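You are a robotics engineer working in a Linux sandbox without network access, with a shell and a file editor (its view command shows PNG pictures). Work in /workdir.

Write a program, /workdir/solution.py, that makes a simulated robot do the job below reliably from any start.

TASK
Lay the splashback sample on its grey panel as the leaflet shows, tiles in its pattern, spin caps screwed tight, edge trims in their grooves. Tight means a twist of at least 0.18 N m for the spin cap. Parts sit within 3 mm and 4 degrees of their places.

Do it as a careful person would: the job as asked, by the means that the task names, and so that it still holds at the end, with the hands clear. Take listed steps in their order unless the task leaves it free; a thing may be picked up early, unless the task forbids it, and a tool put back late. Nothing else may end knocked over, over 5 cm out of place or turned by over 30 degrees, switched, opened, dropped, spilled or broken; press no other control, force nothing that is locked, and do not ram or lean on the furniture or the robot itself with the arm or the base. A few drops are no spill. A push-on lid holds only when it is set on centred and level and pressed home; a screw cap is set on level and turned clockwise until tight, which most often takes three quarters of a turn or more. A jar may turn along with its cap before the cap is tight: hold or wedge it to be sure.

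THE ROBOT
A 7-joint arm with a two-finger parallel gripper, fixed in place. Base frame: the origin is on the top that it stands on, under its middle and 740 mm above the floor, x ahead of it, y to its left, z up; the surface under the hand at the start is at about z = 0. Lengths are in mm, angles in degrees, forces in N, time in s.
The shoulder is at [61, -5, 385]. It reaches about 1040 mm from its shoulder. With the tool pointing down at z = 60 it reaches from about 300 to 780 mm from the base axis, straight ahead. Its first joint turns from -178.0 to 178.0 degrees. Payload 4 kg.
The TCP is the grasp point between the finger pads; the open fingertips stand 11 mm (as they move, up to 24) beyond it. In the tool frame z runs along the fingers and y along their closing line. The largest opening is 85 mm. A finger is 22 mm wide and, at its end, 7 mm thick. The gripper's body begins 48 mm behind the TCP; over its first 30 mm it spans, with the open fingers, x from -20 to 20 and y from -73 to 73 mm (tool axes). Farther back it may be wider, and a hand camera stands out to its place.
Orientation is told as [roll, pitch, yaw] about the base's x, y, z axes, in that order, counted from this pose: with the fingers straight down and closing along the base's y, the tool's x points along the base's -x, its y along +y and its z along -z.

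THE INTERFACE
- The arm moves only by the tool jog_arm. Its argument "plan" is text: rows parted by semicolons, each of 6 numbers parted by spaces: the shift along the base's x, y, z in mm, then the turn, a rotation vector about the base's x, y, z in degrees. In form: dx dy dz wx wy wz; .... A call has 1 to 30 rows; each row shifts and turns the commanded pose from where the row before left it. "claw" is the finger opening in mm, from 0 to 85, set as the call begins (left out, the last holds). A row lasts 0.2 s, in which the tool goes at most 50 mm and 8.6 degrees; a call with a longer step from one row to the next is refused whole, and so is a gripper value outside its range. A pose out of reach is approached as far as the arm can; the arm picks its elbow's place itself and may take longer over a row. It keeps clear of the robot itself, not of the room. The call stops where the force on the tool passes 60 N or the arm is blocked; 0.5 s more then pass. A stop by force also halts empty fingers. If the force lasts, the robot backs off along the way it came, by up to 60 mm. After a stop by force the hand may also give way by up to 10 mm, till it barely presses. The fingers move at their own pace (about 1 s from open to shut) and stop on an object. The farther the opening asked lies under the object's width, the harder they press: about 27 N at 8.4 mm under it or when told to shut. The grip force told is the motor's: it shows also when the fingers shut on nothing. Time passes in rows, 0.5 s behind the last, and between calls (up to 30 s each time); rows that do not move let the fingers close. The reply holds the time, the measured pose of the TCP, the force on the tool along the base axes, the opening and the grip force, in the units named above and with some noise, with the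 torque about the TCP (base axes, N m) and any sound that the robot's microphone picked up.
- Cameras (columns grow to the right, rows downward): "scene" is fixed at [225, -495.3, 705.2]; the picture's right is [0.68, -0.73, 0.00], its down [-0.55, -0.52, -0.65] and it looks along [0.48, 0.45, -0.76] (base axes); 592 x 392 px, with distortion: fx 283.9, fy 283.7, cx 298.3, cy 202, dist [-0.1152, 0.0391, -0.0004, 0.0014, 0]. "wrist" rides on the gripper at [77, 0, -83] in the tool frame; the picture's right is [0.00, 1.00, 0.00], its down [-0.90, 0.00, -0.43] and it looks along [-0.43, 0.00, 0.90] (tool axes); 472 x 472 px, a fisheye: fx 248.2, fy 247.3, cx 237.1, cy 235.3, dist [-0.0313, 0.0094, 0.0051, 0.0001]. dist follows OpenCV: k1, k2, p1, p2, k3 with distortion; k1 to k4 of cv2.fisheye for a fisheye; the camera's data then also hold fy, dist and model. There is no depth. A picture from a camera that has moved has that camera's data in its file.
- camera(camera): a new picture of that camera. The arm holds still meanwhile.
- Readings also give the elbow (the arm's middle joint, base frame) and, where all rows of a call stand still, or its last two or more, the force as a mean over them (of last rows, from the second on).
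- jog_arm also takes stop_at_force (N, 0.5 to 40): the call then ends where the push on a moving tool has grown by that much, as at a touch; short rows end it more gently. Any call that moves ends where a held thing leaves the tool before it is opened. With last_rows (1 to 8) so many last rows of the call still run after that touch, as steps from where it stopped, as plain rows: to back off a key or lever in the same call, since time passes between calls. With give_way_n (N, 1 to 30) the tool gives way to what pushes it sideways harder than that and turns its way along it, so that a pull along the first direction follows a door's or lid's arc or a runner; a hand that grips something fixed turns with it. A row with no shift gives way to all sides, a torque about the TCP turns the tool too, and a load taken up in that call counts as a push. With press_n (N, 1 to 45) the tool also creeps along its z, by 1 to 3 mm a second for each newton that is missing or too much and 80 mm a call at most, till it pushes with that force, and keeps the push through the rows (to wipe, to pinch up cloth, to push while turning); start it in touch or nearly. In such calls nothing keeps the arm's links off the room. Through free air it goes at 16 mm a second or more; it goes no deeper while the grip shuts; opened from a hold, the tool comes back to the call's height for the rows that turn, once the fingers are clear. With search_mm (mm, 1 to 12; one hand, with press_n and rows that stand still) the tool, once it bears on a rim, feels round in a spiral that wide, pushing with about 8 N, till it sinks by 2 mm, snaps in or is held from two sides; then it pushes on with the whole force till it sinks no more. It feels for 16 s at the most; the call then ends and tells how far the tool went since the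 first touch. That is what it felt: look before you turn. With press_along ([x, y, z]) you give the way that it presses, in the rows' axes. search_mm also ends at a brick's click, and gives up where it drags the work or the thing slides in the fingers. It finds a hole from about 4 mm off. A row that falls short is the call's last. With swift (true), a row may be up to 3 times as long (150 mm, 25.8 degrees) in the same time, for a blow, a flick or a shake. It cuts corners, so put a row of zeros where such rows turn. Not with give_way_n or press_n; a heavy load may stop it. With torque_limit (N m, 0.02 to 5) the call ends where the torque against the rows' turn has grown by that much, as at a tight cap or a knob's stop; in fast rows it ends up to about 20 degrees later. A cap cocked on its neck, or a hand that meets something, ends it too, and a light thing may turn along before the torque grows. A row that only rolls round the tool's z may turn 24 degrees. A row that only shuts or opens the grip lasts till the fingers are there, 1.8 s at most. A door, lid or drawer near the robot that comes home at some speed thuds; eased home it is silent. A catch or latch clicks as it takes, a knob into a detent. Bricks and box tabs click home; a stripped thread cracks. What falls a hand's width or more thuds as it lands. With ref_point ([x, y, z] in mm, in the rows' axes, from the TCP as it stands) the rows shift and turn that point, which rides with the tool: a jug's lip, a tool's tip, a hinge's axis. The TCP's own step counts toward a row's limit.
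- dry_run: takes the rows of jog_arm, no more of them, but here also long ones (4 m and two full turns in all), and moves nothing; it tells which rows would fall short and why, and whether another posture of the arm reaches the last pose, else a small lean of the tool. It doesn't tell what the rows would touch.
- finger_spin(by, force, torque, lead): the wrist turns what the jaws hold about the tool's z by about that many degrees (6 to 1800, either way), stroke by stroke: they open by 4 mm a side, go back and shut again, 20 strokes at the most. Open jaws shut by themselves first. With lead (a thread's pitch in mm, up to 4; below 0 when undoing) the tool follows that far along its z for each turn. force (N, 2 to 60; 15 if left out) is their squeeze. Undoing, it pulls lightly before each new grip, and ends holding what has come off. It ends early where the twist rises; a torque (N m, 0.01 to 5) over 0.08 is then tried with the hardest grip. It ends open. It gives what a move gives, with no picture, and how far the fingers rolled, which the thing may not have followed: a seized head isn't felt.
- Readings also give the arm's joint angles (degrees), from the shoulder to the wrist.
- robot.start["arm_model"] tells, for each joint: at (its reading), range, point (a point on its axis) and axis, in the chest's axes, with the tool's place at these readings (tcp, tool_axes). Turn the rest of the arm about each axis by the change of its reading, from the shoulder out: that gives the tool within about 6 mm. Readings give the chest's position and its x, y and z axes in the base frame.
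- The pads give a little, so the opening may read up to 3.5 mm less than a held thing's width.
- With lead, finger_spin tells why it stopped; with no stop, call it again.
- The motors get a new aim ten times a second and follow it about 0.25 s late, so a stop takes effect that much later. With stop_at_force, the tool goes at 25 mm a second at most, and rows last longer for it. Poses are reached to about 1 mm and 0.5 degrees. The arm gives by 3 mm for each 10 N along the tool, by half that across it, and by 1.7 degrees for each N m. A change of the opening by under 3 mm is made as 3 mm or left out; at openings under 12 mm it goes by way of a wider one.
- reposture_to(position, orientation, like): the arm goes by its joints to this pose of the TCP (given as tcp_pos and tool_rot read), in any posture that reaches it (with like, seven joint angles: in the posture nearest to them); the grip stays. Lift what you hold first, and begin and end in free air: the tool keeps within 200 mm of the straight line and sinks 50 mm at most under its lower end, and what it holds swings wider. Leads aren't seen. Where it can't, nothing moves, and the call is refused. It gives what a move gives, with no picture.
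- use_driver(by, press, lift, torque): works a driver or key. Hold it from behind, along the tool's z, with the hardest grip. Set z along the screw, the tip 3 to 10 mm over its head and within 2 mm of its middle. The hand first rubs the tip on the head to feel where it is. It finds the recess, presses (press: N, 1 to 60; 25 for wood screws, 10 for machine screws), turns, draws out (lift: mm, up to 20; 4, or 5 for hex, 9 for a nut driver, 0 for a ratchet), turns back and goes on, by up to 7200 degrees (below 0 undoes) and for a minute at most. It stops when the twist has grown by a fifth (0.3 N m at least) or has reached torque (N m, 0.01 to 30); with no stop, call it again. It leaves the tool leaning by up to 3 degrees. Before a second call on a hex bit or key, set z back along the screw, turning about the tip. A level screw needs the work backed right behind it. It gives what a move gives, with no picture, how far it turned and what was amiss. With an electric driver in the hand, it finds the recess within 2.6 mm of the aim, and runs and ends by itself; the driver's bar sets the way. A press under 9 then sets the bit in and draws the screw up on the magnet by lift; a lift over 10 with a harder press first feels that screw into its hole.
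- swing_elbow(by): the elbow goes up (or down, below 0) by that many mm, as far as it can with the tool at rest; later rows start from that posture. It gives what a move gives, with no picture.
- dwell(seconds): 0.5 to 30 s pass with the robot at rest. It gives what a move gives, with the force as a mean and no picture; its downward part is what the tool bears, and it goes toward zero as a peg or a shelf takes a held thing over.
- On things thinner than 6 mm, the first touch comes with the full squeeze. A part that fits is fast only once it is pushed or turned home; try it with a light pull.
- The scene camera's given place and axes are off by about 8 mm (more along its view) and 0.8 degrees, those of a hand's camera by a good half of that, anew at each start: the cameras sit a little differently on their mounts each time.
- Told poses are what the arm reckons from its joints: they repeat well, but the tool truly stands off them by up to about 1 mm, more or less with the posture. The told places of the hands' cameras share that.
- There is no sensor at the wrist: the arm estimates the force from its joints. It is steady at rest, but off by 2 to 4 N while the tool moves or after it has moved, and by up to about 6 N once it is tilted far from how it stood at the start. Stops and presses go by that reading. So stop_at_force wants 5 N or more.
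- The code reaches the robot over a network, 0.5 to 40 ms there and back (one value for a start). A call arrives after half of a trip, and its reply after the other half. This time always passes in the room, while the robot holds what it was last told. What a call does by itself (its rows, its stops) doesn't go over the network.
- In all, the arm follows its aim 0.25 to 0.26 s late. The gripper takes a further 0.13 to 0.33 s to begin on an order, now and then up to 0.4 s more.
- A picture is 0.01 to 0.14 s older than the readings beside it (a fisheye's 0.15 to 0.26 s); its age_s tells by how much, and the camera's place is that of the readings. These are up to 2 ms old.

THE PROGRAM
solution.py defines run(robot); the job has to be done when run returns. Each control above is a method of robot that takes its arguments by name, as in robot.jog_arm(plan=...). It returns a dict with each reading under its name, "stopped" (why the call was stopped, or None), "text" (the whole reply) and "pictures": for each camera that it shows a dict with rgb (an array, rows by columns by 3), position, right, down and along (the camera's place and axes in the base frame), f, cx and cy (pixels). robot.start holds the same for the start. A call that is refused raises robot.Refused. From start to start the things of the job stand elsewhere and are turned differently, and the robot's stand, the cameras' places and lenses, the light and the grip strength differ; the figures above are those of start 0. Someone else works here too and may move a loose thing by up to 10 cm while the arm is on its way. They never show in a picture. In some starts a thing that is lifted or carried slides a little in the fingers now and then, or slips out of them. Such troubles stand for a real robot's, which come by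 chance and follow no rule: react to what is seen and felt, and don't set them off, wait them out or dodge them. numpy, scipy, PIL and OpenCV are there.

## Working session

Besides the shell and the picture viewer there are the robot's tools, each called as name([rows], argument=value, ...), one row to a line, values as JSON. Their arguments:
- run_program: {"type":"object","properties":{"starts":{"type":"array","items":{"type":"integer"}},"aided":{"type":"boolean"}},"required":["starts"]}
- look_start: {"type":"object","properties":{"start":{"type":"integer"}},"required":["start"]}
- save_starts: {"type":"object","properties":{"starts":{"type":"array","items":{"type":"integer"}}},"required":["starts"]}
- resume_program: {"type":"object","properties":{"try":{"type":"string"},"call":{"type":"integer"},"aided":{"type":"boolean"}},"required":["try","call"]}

Start 0 reads:
t: 0.0
tcp_pos: [435.4, 214.7, 322.3]
tool_rot: [0.0, 0.0, 0.1]
force: [0.0, 0.0, 0.0]
torque: [0.0, 0.0, 0.0]
finger_gap: 85.1
grip_force: 0.0
joint angles: [8.3, 24.6, -30.5, 95.2, 13.5, 63.9, 137.6]
elbow: [230.8, 19.1, 768.8]
chest position: [-0.2, 0.0, 384.9]
chest axes: [[1.0, 0.0, 0.0], [0.0, 1.0, 0.0], [0.0, 0.0, 1.0]]
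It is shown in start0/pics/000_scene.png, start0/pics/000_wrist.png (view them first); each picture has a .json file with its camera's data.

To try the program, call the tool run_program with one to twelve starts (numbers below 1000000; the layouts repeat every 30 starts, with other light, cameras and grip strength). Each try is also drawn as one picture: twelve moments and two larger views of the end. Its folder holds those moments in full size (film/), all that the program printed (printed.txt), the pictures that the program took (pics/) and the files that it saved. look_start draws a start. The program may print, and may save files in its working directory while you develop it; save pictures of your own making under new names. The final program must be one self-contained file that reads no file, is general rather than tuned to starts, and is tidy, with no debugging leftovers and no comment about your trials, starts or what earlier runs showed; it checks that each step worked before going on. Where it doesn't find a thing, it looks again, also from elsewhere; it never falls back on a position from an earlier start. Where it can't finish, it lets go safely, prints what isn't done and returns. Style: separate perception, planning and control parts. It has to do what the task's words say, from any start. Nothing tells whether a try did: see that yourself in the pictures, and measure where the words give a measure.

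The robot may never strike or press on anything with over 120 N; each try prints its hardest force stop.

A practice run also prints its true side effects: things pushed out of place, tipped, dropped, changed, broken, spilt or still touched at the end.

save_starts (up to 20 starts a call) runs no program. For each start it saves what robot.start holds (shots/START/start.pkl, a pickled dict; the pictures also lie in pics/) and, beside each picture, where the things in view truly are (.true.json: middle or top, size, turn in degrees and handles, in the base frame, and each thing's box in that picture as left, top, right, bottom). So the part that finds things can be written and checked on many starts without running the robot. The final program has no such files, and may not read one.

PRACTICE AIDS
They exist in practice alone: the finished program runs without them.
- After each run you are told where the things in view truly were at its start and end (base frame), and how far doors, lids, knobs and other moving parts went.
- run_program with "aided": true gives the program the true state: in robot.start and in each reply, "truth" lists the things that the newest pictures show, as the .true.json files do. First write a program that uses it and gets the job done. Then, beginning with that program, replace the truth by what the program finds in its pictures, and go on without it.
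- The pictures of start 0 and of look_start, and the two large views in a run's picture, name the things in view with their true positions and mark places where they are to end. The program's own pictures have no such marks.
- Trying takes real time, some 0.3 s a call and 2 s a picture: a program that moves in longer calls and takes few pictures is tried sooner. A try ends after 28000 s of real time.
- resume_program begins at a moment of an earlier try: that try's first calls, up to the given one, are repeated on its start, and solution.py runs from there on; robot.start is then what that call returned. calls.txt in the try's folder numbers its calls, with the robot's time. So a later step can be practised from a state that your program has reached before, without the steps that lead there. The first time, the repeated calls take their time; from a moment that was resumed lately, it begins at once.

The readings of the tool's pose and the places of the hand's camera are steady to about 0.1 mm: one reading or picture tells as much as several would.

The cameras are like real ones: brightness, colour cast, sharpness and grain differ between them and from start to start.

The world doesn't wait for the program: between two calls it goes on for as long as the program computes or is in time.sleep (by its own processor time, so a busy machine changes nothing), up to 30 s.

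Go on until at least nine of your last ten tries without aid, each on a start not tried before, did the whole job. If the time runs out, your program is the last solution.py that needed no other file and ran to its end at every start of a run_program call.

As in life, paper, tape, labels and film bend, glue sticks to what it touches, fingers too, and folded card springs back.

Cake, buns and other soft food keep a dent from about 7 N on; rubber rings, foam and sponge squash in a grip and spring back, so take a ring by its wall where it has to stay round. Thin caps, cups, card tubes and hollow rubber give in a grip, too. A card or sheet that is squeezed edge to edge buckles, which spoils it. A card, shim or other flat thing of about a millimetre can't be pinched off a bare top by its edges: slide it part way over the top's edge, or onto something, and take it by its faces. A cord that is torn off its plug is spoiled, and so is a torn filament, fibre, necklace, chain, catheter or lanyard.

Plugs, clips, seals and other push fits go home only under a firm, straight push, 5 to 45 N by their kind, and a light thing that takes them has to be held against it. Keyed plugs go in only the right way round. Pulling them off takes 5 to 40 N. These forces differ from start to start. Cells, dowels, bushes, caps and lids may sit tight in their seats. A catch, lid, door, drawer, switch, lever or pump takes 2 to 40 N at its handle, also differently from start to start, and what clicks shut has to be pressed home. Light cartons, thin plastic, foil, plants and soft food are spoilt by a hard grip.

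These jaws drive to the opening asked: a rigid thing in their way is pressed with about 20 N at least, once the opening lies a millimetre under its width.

```bash
cd /workdir; ls -laR . | head -50; cat start0/pics/*.json; nproc; python3 -c "import cv2, scipy, numpy; print(cv2.__version__, scipy.__version__, numpy.__version__)"; python3 --version
```

```text
.:
total 16
drwxr-xr-x  4 agent agent 4096 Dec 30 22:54 .
drwxr-xr-x 22 root  root  4096 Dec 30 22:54 ..
drwxr-xr-x  2 agent agent 4096 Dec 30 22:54 pics
drwxr-xr-x  3 agent agent 4096 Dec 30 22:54 start0

./pics:
total 8
drwxr-xr-x 2 agent agent 4096 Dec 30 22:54 .
drwxr-xr-x 4 agent agent 4096 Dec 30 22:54 ..

./start0:
total 12
drwxr-xr-x 3 agent agent 4096 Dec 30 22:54 .
drwxr-xr-x 4 agent agent 4096 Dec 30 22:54 ..
drwxr-xr-x 2 agent agent 4096 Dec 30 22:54 pics

./start0/pics:
total 744
drwxr-xr-x 2 agent agent   4096 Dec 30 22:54 .
drwxr-xr-x 3 agent agent   4096 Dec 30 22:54 ..
-rw-r--r-- 1 agent agent    273 Jan  1  1970 000_scene.json
-rw-r--r-- 1 agent agent 373409 Jan  1  1970 000_scene.png
-rw-r--r-- 1 agent agent    268 Jan  1  1970 000_wrist.json
-rw-r--r-- 1 agent agent 364629 Jan  1  1970 000_wrist.png
{"position": [225.0, -495.3, 705.2], "right": [0.6834, -0.7301, 0.0], "down": [-0.554, -0.5186, -0.6512], "along": [0.4754, 0.445, -0.7589], "f": 283.9, "cx": 298.3, "cy": 202.0, "fy": 283.7, "dist": [-0.1152, 0.0391, -0.0004, 0.0014, 0], "model": "radial", "age_s": 0.026}{"position": [358.1, 214.5, 405.4], "right": [0.0006, 1.0, 0.0024], "down": [0.9025, -0.0016, 0.4308], "along": [0.4308, 0.0019, -0.9025], "f": 248.2, "cx": 237.1, "cy": 235.3, "fy": 247.3, "dist": [-0.0313, 0.0094, 0.0051, 0.0001], "model": "fisheye", "age_s": 0.179}2
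4.12.0 1.16.1 2.3.5
Python 3.13.15
```

View /workdir/start0/pics/000_scene.png

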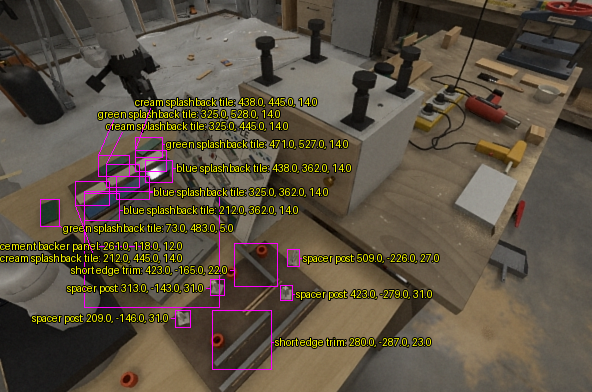

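View /workdir/start0/pics/000_wrist.png

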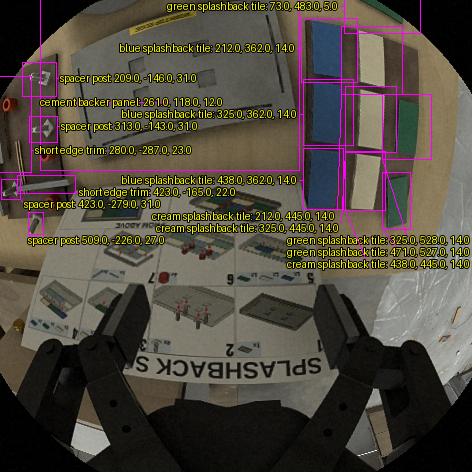

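save_starts(starts=[0,1,2,3,4,5,6,7,8,9,10,11,12,13,14,15,16,17,18,19])

```text
shots/0: start.pkl, pics/000_scene.true.json, pics/000_wrist.true.json
shots/1: start.pkl, pics/000_scene.true.json, pics/000_wrist.true.json
shots/2: start.pkl, pics/000_scene.true.json, pics/000_wrist.true.json
shots/3: start.pkl, pics/000_scene.true.json, pics/000_wrist.true.json
shots/4: start.pkl, pics/000_scene.true.json, pics/000_wrist.true.json
shots/5: start.pkl, pics/000_scene.true.json, pics/000_wrist.true.json
shots/6: start.pkl, pics/000_scene.true.json, pics/000_wrist.true.json
shots/7: start.pkl, pics/000_scene.true.json, pics/000_wrist.true.json
shots/8: start.pkl, pics/000_scene.true.json, pics/000_wrist.true.json
shots/9: start.pkl, pics/000_scene.true.json, pics/000_wrist.true.json
shots/10: start.pkl, pics/000_scene.true.json, pics/000_wrist.true.json
shots/11: start.pkl, pics/000_scene.true.json, pics/000_wrist.true.json
shots/12: start.pkl, pics/000_scene.true.json, pics/000_wrist.true.json
shots/13: start.pkl, pics/000_scene.true.json, pics/000_wrist.true.json
shots/14: start.pkl, pics/000_scene.true.json, pics/000_wrist.true.json
shots/15: start.pkl, pics/000_scene.true.json, pics/000_wrist.true.json
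shots/16: start.pkl, pics/000_scene.true.json, pics/000_wrist.true.json
shots/17: start.pkl, pics/000_scene.true.json, pics/000_wrist.true.json
shots/18: start.pkl, pics/000_scene.true.json, pics/000_wrist.true.json
shots/19: start.pkl, pics/000_scene.true.json, pics/000_wrist.true.json
```

look_start(start=1)

```text
t: 0.0
tcp_pos: [542.0, 150.3, 258.1]
tool_rot: [0.0, 0.0, 0.0]
force: [0.0, 0.0, 0.0]
torque: [0.0, 0.0, 0.0]
finger_gap: 85.2
grip_force: 0.0
joint angles: [-5.7, 40.5, -39.4, 86.3, 27.5, 63.1, 140.5]
elbow: [327.8, -34.0, 707.0]
chest position: [0.1, 0.0, 385.0]
chest axes: [[1.0, 0.0, 0.0], [0.0, 1.0, 0.0], [0.0, 0.0, 1.0]]
pictures: runs/002_start1/pics/000_scene.png, runs/002_start1/pics/000_wrist.png
```

```bash
cd /workdir; ls -R shots/0 runs; cat shots/0/pics/000_scene.true.json; echo; cat shots/0/pics/000_wrist.true.json; python3 -c "
import pickle
d=pickle.load(open('shots/0/start.pkl','rb'))
for k,v in d.items():
    if k=='pictures':
        for c,p in v.items(): print(c,{a:(b if a!='rgb' else b.shape) for a,b in p.items()})
    else: print(k,v)
"
```

```text
runs:
002_start1

runs/002_start1:
pics

runs/002_start1/pics:
000_scene.json
000_scene.png
000_wrist.json
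000_wrist.png

shots/0:
pics
start.pkl

shots/0/pics:
000_scene.json
000_scene.png
000_scene.true.json
000_wrist.json
000_wrist.png
000_wrist.true.json
{"time_s": 0.0, "things": [{"name": "cement backer panel", "centre": [261.0, 118.0, 12.0], "size": [350.0, 210.0, 24.0], "yaw": -80.0, "tilt": 0, "foot_top_z": [0.0, 24.0], "box": [84, 191, 219, 307]}, {"name": "green splashback tile", "centre": [73.0, 483.0, 5.0], "size": [100.0, 50.0, 10.0], "yaw": 75.0, "tilt": 0, "foot_top_z": [0.0, 10.0], "box": [40, 199, 59, 226]}, {"name": "cream splashback tile", "centre": [212.0, 445.0, 14.0], "size": [100.0, 50.0, 10.0], "yaw": 0.0, "tilt": 0, "foot_top_z": [9.0, 19.0], "box": [75, 181, 109, 205]}, {"name": "blue splashback tile", "centre": [212.0, 362.0, 14.0], "size": [100.0, 50.0, 10.0], "yaw": 0.0, "tilt": 0, "foot_top_z": [9.0, 19.0], "box": [84, 193, 119, 220]}, {"name": "cream splashback tile", "centre": [325.0, 445.0, 14.0], "size": [100.0, 50.0, 10.0], "yaw": 0.0, "tilt": 0, "foot_top_z": [9.0, 19.0], "box": [106, 164, 139, 187]}, {"name": "blue splashback tile", "centre": [325.0, 362.0, 14.0], "size": [100.0, 50.0, 10.0], "yaw": 0.0, "tilt": 0, "foot_top_z": [9.0, 19.0], "box": [116, 176, 149, 199]}, {"name": "green splashback tile", "centre": [325.0, 528.0, 14.0], "size": [100.0, 50.0, 10.0], "yaw": 0.0, "tilt": 0, "foot_top_z": [9.0, 19.0], "box": [98, 155, 129, 176]}, {"name": "blue splashback tile", "centre": [438.0, 362.0, 14.0], "size": [100.0, 50.0, 10.0], "yaw": 0.0, "tilt": 0, "foot_top_z": [9.0, 19.0], "box": [145, 160, 172, 182]}, {"name": "green splashback tile", "centre": [471.0, 527.0, 14.0], "size": [100.0, 50.0, 10.0], "yaw": 14.0, "tilt": 0, "foot_top_z": [9.0, 19.0], "box": [135, 137, 162, 157]}, {"name": "cream splashback tile", "centre": [438.0, 445.0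, 14.0], "size": [100.0, 50.0, 10.0], "yaw": 0.0, "tilt": 0, "foot_top_z": [9.0, 19.0], "box": [135, 150, 166, 171]}, {"name": "spacer post", "centre": [209.0, -146.0, 31.0], "size": [26.0, 26.0, 43.0], "yaw": -27.0, "tilt": 0, "foot_top_z": [9.0, 52.0], "box": [175, 310, 190, 327]}, {"name": "spacer post", "centre": [423.0, -279.0, 31.0], "size": [26.0, 26.0, 43.0], "yaw": -51.0, "tilt": 0, "foot_top_z": [9.0, 52.0], "box": [280, 285, 292, 300]}, {"name": "spacer post", "centre": [313.0, -143.0, 31.0], "size": [26.0, 26.0, 43.0], "yaw": -145.0, "tilt": 0, "foot_top_z": [9.0, 52.0], "box": [210, 279, 224, 295]}, {"name": "spacer post", "centre": [509.0, -226.0, 27.0], "size": [26.0, 26.0, 43.0], "yaw": 49.0, "tilt": 29, "foot_top_z": [-1.0, 55.0], "box": [287, 249, 299, 266]}, {"name": "short edge trim", "centre": [280.0, -287.0, 23.0], "size": [156.0, 12.0, 25.0], "yaw": 0.0, "tilt": 0, "foot_top_z": [10.0, 35.0], "box": [212, 310, 271, 369]}, {"name": "short edge trim", "centre": [423.0, -165.0, 22.0], "size": [156.0, 12.0, 25.0], "yaw": 89.0, "tilt": 1, "foot_top_z": [9.0, 35.0], "box": [234, 243, 277, 286]}]}
{"time_s": 0.0, "things": [{"name": "cement backer panel", "centre": [261.0, 118.0, 12.0], "size": [350.0, 210.0, 24.0], "yaw": -80.0, "tilt": 0, "foot_top_z": [0.0, 24.0], "box": [40, -2, 299, 170]}, {"name": "green splashback tile", "centre": [73.0, 483.0, 5.0], "size": [100.0, 50.0, 10.0], "yaw": 75.0, "tilt": 0, "foot_top_z": [0.0, 10.0], "box": [344, -25, 420, 33]}, {"name": "cream splashback tile", "centre": [212.0, 445.0, 14.0], "size": [100.0, 50.0, 10.0], "yaw": 0.0, "tilt": 0, "foot_top_z": [9.0, 19.0], "box": [341, 26, 402, 94]}, {"name": "blue splashback tile", "centre": [212.0, 362.0, 14.0], "size": [100.0, 50.0, 10.0], "yaw": 0.0, "tilt": 0, "foot_top_z":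 [9.0, 19.0], "box": [301, 18, 357, 82]}, {"name": "cream splashback tile", "centre": [325.0, 445.0, 14.0], "size": [100.0, 50.0, 10.0], "yaw": 0.0, "tilt": 0, "foot_top_z": [9.0, 19.0], "box": [345, 86, 396, 152]}, {"name": "blue splashback tile", "centre": [325.0, 362.0, 14.0], "size": [100.0, 50.0, 10.0], "yaw": 0.0, "tilt": 0, "foot_top_z": [9.0, 19.0], "box": [303, 79, 353, 145]}, {"name": "green splashback tile", "centre": [325.0, 528.0, 14.0], "size": [100.0, 50.0, 10.0], "yaw": 0.0, "tilt": 0, "foot_top_z": [9.0, 19.0], "box": [382, 94, 431, 159]}, {"name": "blue splashback tile", "centre": [438.0, 362.0, 14.0], "size": [100.0, 50.0, 10.0], "yaw": 0.0, "tilt": 0, "foot_top_z": [9.0, 19.0], "box": [303, 148, 343, 209]}, {"name": "green splashback tile", "centre": [471.0, 527.0, 14.0], "size": [100.0, 50.0, 10.0], "yaw": 14.0, "tilt": 0, "foot_top_z": [9.0, 19.0], "box": [382, 172, 410, 229]}, {"name": "cream splashback tile", "centre": [438.0, 445.0, 14.0], "size": [100.0, 50.0, 10.0], "yaw": 0.0, "tilt": 0, "foot_top_z": [9.0, 19.0], "box": [345, 151, 385, 210]}, {"name": "spacer post", "centre": [209.0, -146.0, 31.0], "size": [26.0, 26.0, 43.0], "yaw": -27.0, "tilt": 0, "foot_top_z": [9.0, 52.0], "box": [22, 62, 56, 96]}, {"name": "spacer post", "centre": [423.0, -279.0, 31.0], "size": [26.0, 26.0, 43.0], "yaw": -51.0, "tilt": 0, "foot_top_z": [9.0, 52.0], "box": [1, 179, 20, 199]}, {"name": "spacer post", "centre": [313.0, -143.0, 31.0], "size": [26.0, 26.0, 43.0], "yaw": -145.0, "tilt": 0, "foot_top_z": [9.0, 52.0], "box": [29, 116, 57, 142]}, {"name": "spacer post", "centre": [509.0, -226.0, 27.0], "size": [26.0, 26.0, 43.0], "yaw": 49.0, "tilt": 29, "foot_top_z": [-1.0, 55.0], "box": [28, 212, 43, 234]}, {"name": "short edge trim", "centre": [280.0, -287.0,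 23.0], "size": [156.0, 12.0, 25.0], "yaw": 0.0, "tilt": 0, "foot_top_z": [10.0, 35.0], "box": [-25, 76, 31, 172]}, {"name": "short edge trim", "centre": [423.0, -165.0, 22.0], "size": [156.0, 12.0, 25.0], "yaw": 89.0, "tilt": 1, "foot_top_z": [9.0, 35.0], "box": [17, 175, 75, 193]}]}stopped None
text t: 0.0
tcp_pos: [435.4, 214.7, 322.3]
tool_rot: [0.0, 0.0, 0.1]
force: [0.0, 0.0, 0.0]
torque: [0.0, 0.0, 0.0]
finger_gap: 85.1
grip_force: 0.0
joint angles: [8.3, 24.6, -30.5, 95.2, 13.5, 63.9, 137.6]
elbow: [230.8, 19.1, 768.8]
chest position: [-0.2, 0.0, 384.9]
chest axes: [[1.0, 0.0, 0.0], [0.0, 1.0, 0.0], [0.0, 0.0, 1.0]]
t 0.0
tcp_pos [435.4, 214.7, 322.3]
tool_rot [0.0, 0.0, 0.1]
force [0.0, 0.0, 0.0]
torque [0.0, 0.0, 0.0]
finger_gap 85.1
grip_force 0.0
joint angles [8.3, 24.6, -30.5, 95.2, 13.5, 63.9, 137.6]
elbow [230.8, 19.1, 768.8]
chest position [-0.2, 0.0, 384.9]
chest axes [[1.0, 0.0, 0.0], [0.0, 1.0, 0.0], [0.0, 0.0, 1.0]]
scene {'position': array([ 225. , -495.3,  705.2]), 'right': array([ 0.6834, -0.7301,  0.    ]), 'down': array([-0.554 , -0.5186, -0.6512]), 'along': array([ 0.4754,  0.445 , -0.7589]), 'f': 283.9, 'cx': 298.3, 'cy': 202.0, 'fy': 283.7, 'dist': array([-0.1152,  0.0391, -0.0004,  0.0014,  0.    ]), 'model': 'radial', 'age_s': 0.026, 'rgb': (392, 592, 3)}
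wrist {'position': array([358.1, 214.5, 405.4]), 'right': array([6.0e-04, 1.0e+00, 2.4e-03]), 'down': array([ 0.9025, -0.0016,  0.4308]), 'along': array([ 0.4308,  0.0019, -0.9025]), 'f': 248.2, 'cx': 237.1, 'cy': 235.3, 'fy': 247.3, 'dist': array([-0.0313,  0.0094,  0.0051,  0.0001]), 'model': 'fisheye', 'age_s': 0.179, 'rgb': (472, 472, 3)}
arm_model {'at': [8.25, 24.57, -30.47, 95.24, 13.53, 63.89, 137.63], 'range': [[-175.0, 175.0], [-126.0, 126.0], [-175.0, 175.0], [2.0, 145.0], [-175.0, 175.0], [-117.0, 117.0], [-175.0, 175.0]], 'point': [[60.0, 0.0, -128.3], [60.8, -5.3, 0.0], [148.2, 0.9, 191.4], [231.1, 18.5, 384.1], [365.5, 149.9, 293.7], [435.5, 214.3, 247.1], [435.3, 214.5, 79.7]], 'axis': [[0.0, 0.0, 1.0], [-0.1436, 0.9896, 0.0], [-0.4114, -0.0597, -0.9095], [-0.5802, 0.7867, 0.2108], [-0.6624, -0.6064, 0.4399], [-0.675, 0.7378, 0.0008], [0.0004, -0.0007, 1.0]], 'slides': [False, False, False, False, False, False, False], 'tcp': [435.3, 214.6, -62.4], 'tool_axes': [[-1.0, -0.0015, 0.0004], [-0.0015, 1.0, 0.0007], [-0.0004, 0.0007, -1.0]]}
```

View /workdir/runs/002_start1/pics/000_scene.png

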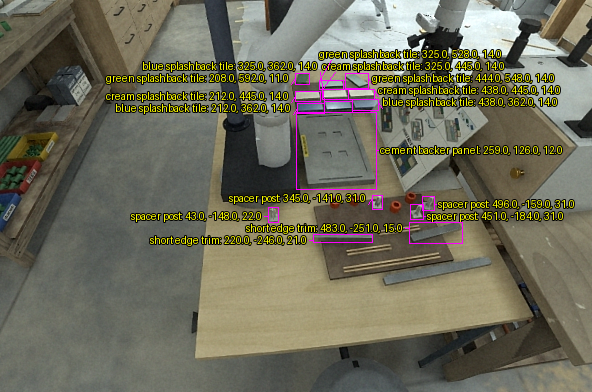

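View /workdir/runs/002_start1/pics/000_wrist.png

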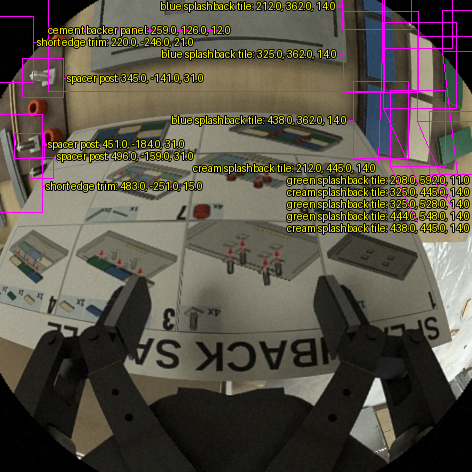

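```bash
cd /workdir; mkdir -p v; cat > util.py <<'E'
import pickle, numpy as np, cv2, json
def load(s): return pickle.load(open(f'/workdir/shots/{s}/start.pkl','rb'))
def save(name,rgb,k=1):
    if k!=1: rgb=cv2.resize(rgb,None,fx=k,fy=k,interpolation=cv2.INTER_CUBIC)
    cv2.imwrite(name,rgb[...,::-1] if rgb.ndim==3 else rgb)
E
python3 -c "
from util import *
d=load(0)
save('v/a.png',d['pictures']['scene']['rgb'],2.6)
save('v/b.png',d['pictures']['wrist']['rgb'][::-1,::-1].copy(),2.6)
for s in range(20):
    d=load(s); print(s,d['tcp_pos'],d['tool_rot'],d['pictures']['scene']['position'],d['pictures']['scene']['along'],d['pictures']['scene']['f'],d['pictures']['wrist']['f'],d['chest position'])
"
```

```text
0 [435.4, 214.7, 322.3] [0.0, 0.0, 0.1] [ 225.  -495.3  705.2] [ 0.4754  0.445  -0.7589] 283.9 248.2 [-0.2, 0.0, 384.9]
1 [542.0, 150.3, 258.1] [0.0, 0.0, 0.0] [  50.6 -643.4  703.9] [ 0.053   0.6293 -0.7754] 303.1 248.2 [0.1, 0.0, 385.0]
2 [479.6, 255.9, 353.5] [0.1, 0.0, -0.1] [217.9 495.8 543.8] [-0.1954 -0.4079 -0.8919] 223.9 248.2 [0.1, -0.0, 384.8]
3 [316.4, 441.9, 301.0] [0.0, 0.0, 0.0] [ 219.5 -493.5  705. ] [-0.0477  0.6279 -0.7769] 265.9 248.2 [-0.0, 0.1, 385.0]
4 [332.1, 303.6, 338.4] [0.0, 0.0, 0.0] [396.5 644.3 545.1] [-0.3281 -0.5474 -0.7699] 271.3 248.2 [-0.1, 0.0, 384.8]
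5 [498.8, 215.2, 245.5] [0.0, 0.0, 0.0] [ 55.8 501.2 703.5] [ 0.5596  0.1165 -0.8205] 223.9 248.2 [-0.1, 0.1, 384.7]
6 [470.6, -191.7, 325.7] [0.1, -0.1, 0.0] [ 222.1 -642.5  706.1] [ 0.1951  0.7125 -0.674 ] 341.3 248.2 [-0.1, 0.1, 384.8]
7 [471.6, -269.7, 352.1] [0.0, 0.0, 0.0] [ 55.3 496.2 704.9] [ 0.5086 -0.3612 -0.7816] 273.1 248.2 [-0.0, -0.1, 384.7]
8 [495.6, -223.9, 302.3] [0.0, 0.0, 0.0] [ 219.  -494.1  544.5] [-0.1017  0.56   -0.8222] 223.9 248.2 [0.1, -0.0, 384.9]
9 [543.0, 36.5, 329.6] [0.0, -0.1, 0.0] [ 54.5 497.5 704. ] [ 0.4322 -0.2439 -0.8682] 242.0 248.2 [0.1, 0.0, 384.9]
10 [521.3, 246.8, 285.4] [0.0, 0.0, 0.0] [ 54.2 647.4 543.9] [ 0.4003 -0.2477 -0.8823] 223.9 248.2 [-0.0, 0.1, 384.7]
11 [540.7, -55.4, 269.5] [0.0, 0.0, 0.0] [ 54.9 644.6 545.6] [ 0.4672 -0.5125 -0.7205] 263.7 248.2 [-0.0, -0.2, 384.8]
12 [507.8, 206.1, 285.9] [0.0, 0.0, 0.0] [  56.3 -494.5  546.7] [ 0.5975  0.5236 -0.6073] 281.9 248.2 [-0.1, 0.1, 384.9]
13 [456.3, 219.6, 277.1] [0.2, 0.0, 0.1] [ 223.8 -493.9  705.4] [ 0.3596  0.5796 -0.7313] 320.3 248.2 [0.0, 0.0, 384.8]
14 [518.5, -40.1, 321.5] [0.0, -0.1, 0.0] [ 53.5 646.6 540.4] [ 0.2787 -0.2694 -0.9218] 223.9 248.2 [-0.0, -0.1, 384.7]
15 [436.3, 319.2, 243.4] [0.0, 0.0, -0.1] [ 224.6 -493.7  546. ] [ 0.4308  0.5928 -0.6804] 311.7 248.2 [-0.0, 0.1, 384.8]
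16 [288.7, 329.7, 251.2] [0.0, 0.1, -0.1] [397.  645.2 544.3] [-0.2894 -0.4525 -0.8435] 278.6 248.2 [0.0, -0.0, 384.7]
17 [384.2, 311.7, 289.4] [0.0, 0.0, 0.0] [ 216.5 -643.8  705.4] [-0.3355  0.5979 -0.728 ] 326.2 248.2 [0.0, -0.0, 384.6]
18 [310.9, 363.9, 252.9] [0.0, 0.0, 0.0] [ 400.9 -491.4  547.3] [ 0.0923  0.8239 -0.5592] 307.3 248.2 [-0.2, -0.1, 384.8]
19 [474.8, 88.6, 274.8] [-0.2, 0.0, 0.0] [ 222.7 -642.2  705.6] [ 0.2552  0.7453 -0.616 ] 257.9 248.2 [0.1, -0.3, 385.0]
```

View /workdir/v/a.png

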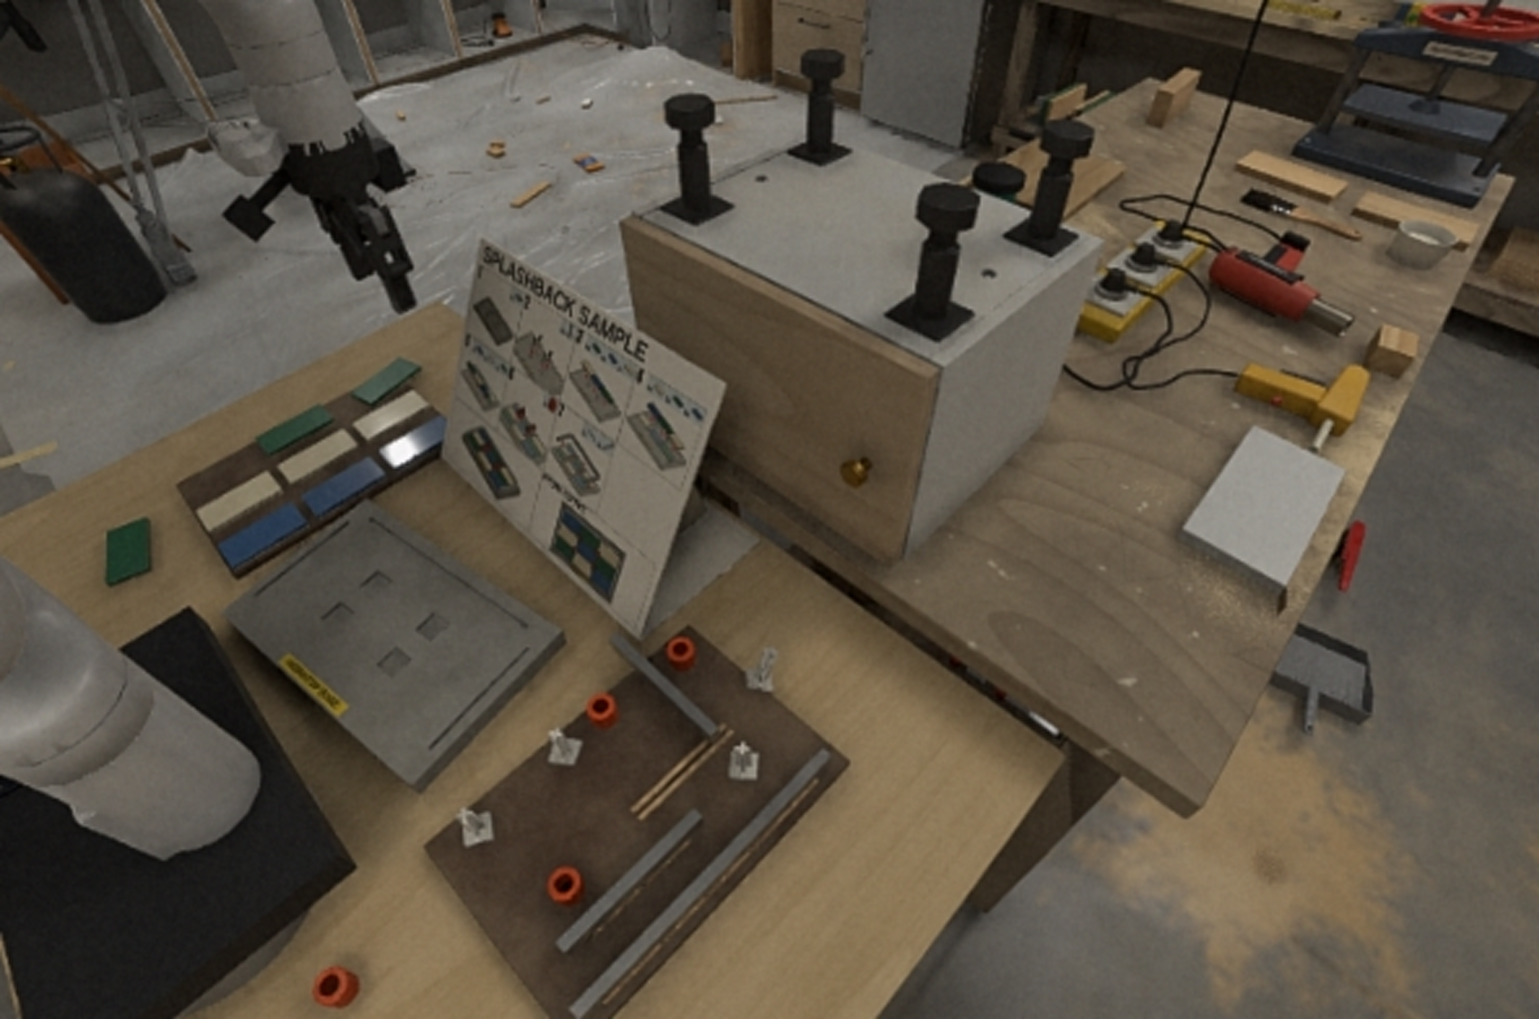

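View /workdir/v/b.png

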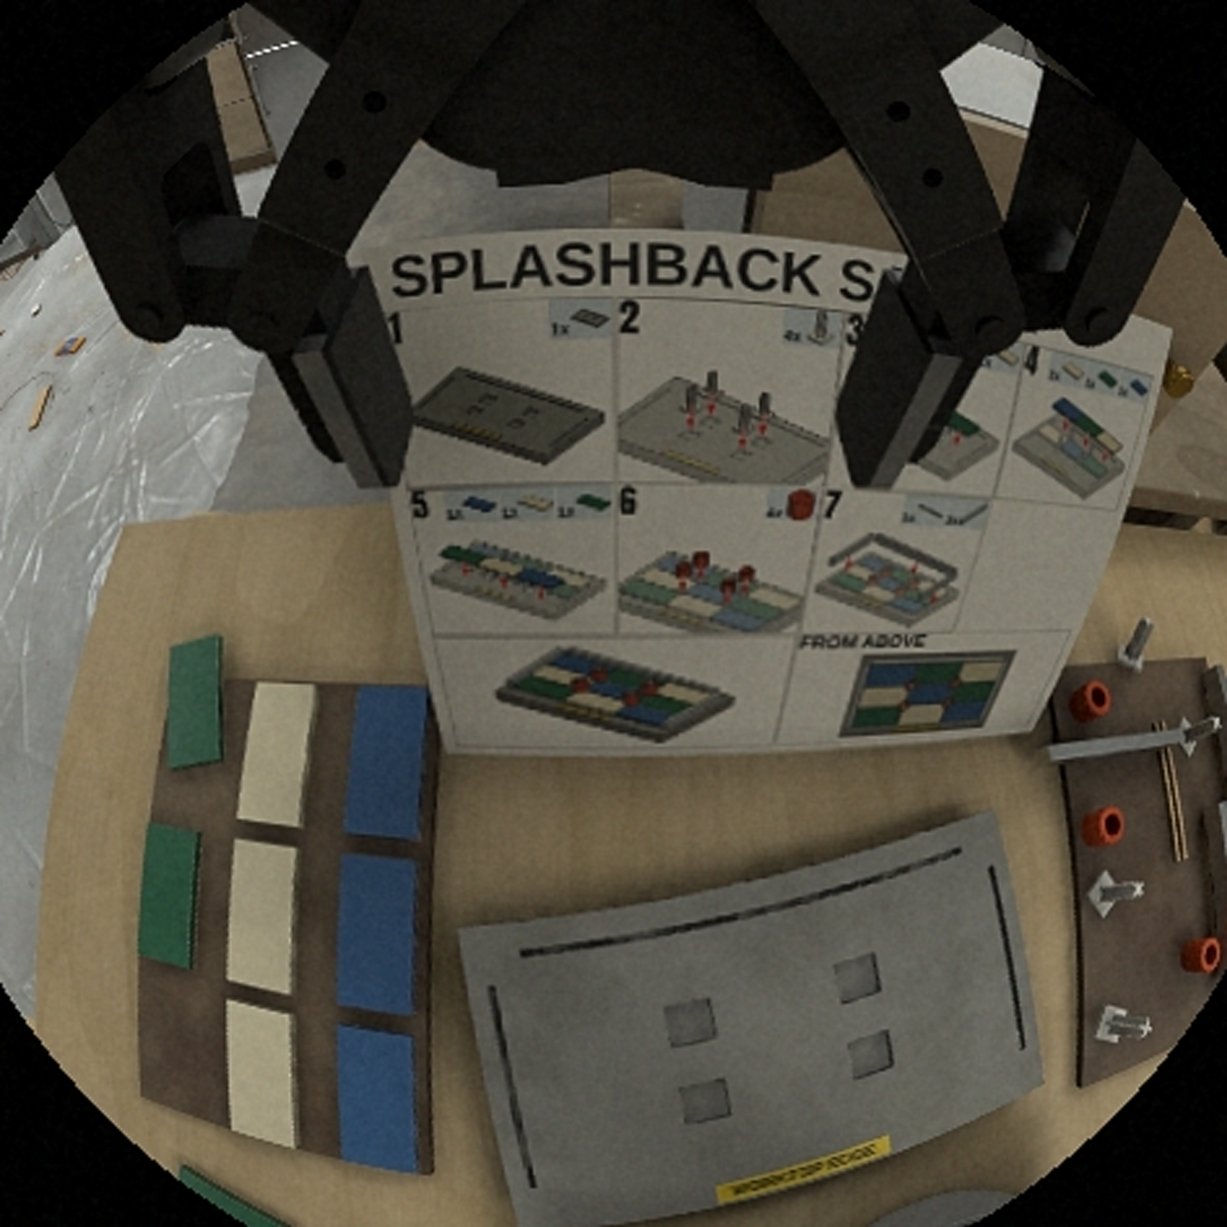

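save_starts(starts=[20,21,22,23,24,25,26,27,28,29,30,31,32,33,60,61])

```text
shots/20: start.pkl, pics/000_scene.true.json, pics/000_wrist.true.json
shots/21: start.pkl, pics/000_scene.true.json, pics/000_wrist.true.json
shots/22: start.pkl, pics/000_scene.true.json, pics/000_wrist.true.json
shots/23: start.pkl, pics/000_scene.true.json, pics/000_wrist.true.json
shots/24: start.pkl, pics/000_scene.true.json, pics/000_wrist.true.json
shots/25: start.pkl, pics/000_scene.true.json, pics/000_wrist.true.json
shots/26: start.pkl, pics/000_scene.true.json, pics/000_wrist.true.json
shots/27: start.pkl, pics/000_scene.true.json, pics/000_wrist.true.json
shots/28: start.pkl, pics/000_scene.true.json, pics/000_wrist.true.json
shots/29: start.pkl, pics/000_scene.true.json, pics/000_wrist.true.json
shots/30: start.pkl, pics/000_scene.true.json, pics/000_wrist.true.json
shots/31: start.pkl, pics/000_scene.true.json, pics/000_wrist.true.json
shots/32: start.pkl, pics/000_scene.true.json, pics/000_wrist.true.json
shots/33: start.pkl, pics/000_scene.true.json, pics/000_wrist.true.json
shots/60: start.pkl, pics/000_scene.true.json, pics/000_wrist.true.json
shots/61: start.pkl, pics/000_scene.true.json, pics/000_wrist.true.json
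```

```bash
cd /workdir; python3 -c "
from util import *
for g in range(5):
    ims=[load(s)['pictures']['scene']['rgb'] for s in range(g*6,g*6+6)]
    ims=[cv2.putText(im.copy(),str(g*6+i),(5,25),0,0.8,(255,255,0),2) for i,im in enumerate(ims)]
    m=np.vstack([np.hstack(ims[i*2:i*2+2]) for i in range(3)])
    save(f'v/sc{g}.png',m,1.4)
"
```

```text
(no output)
```

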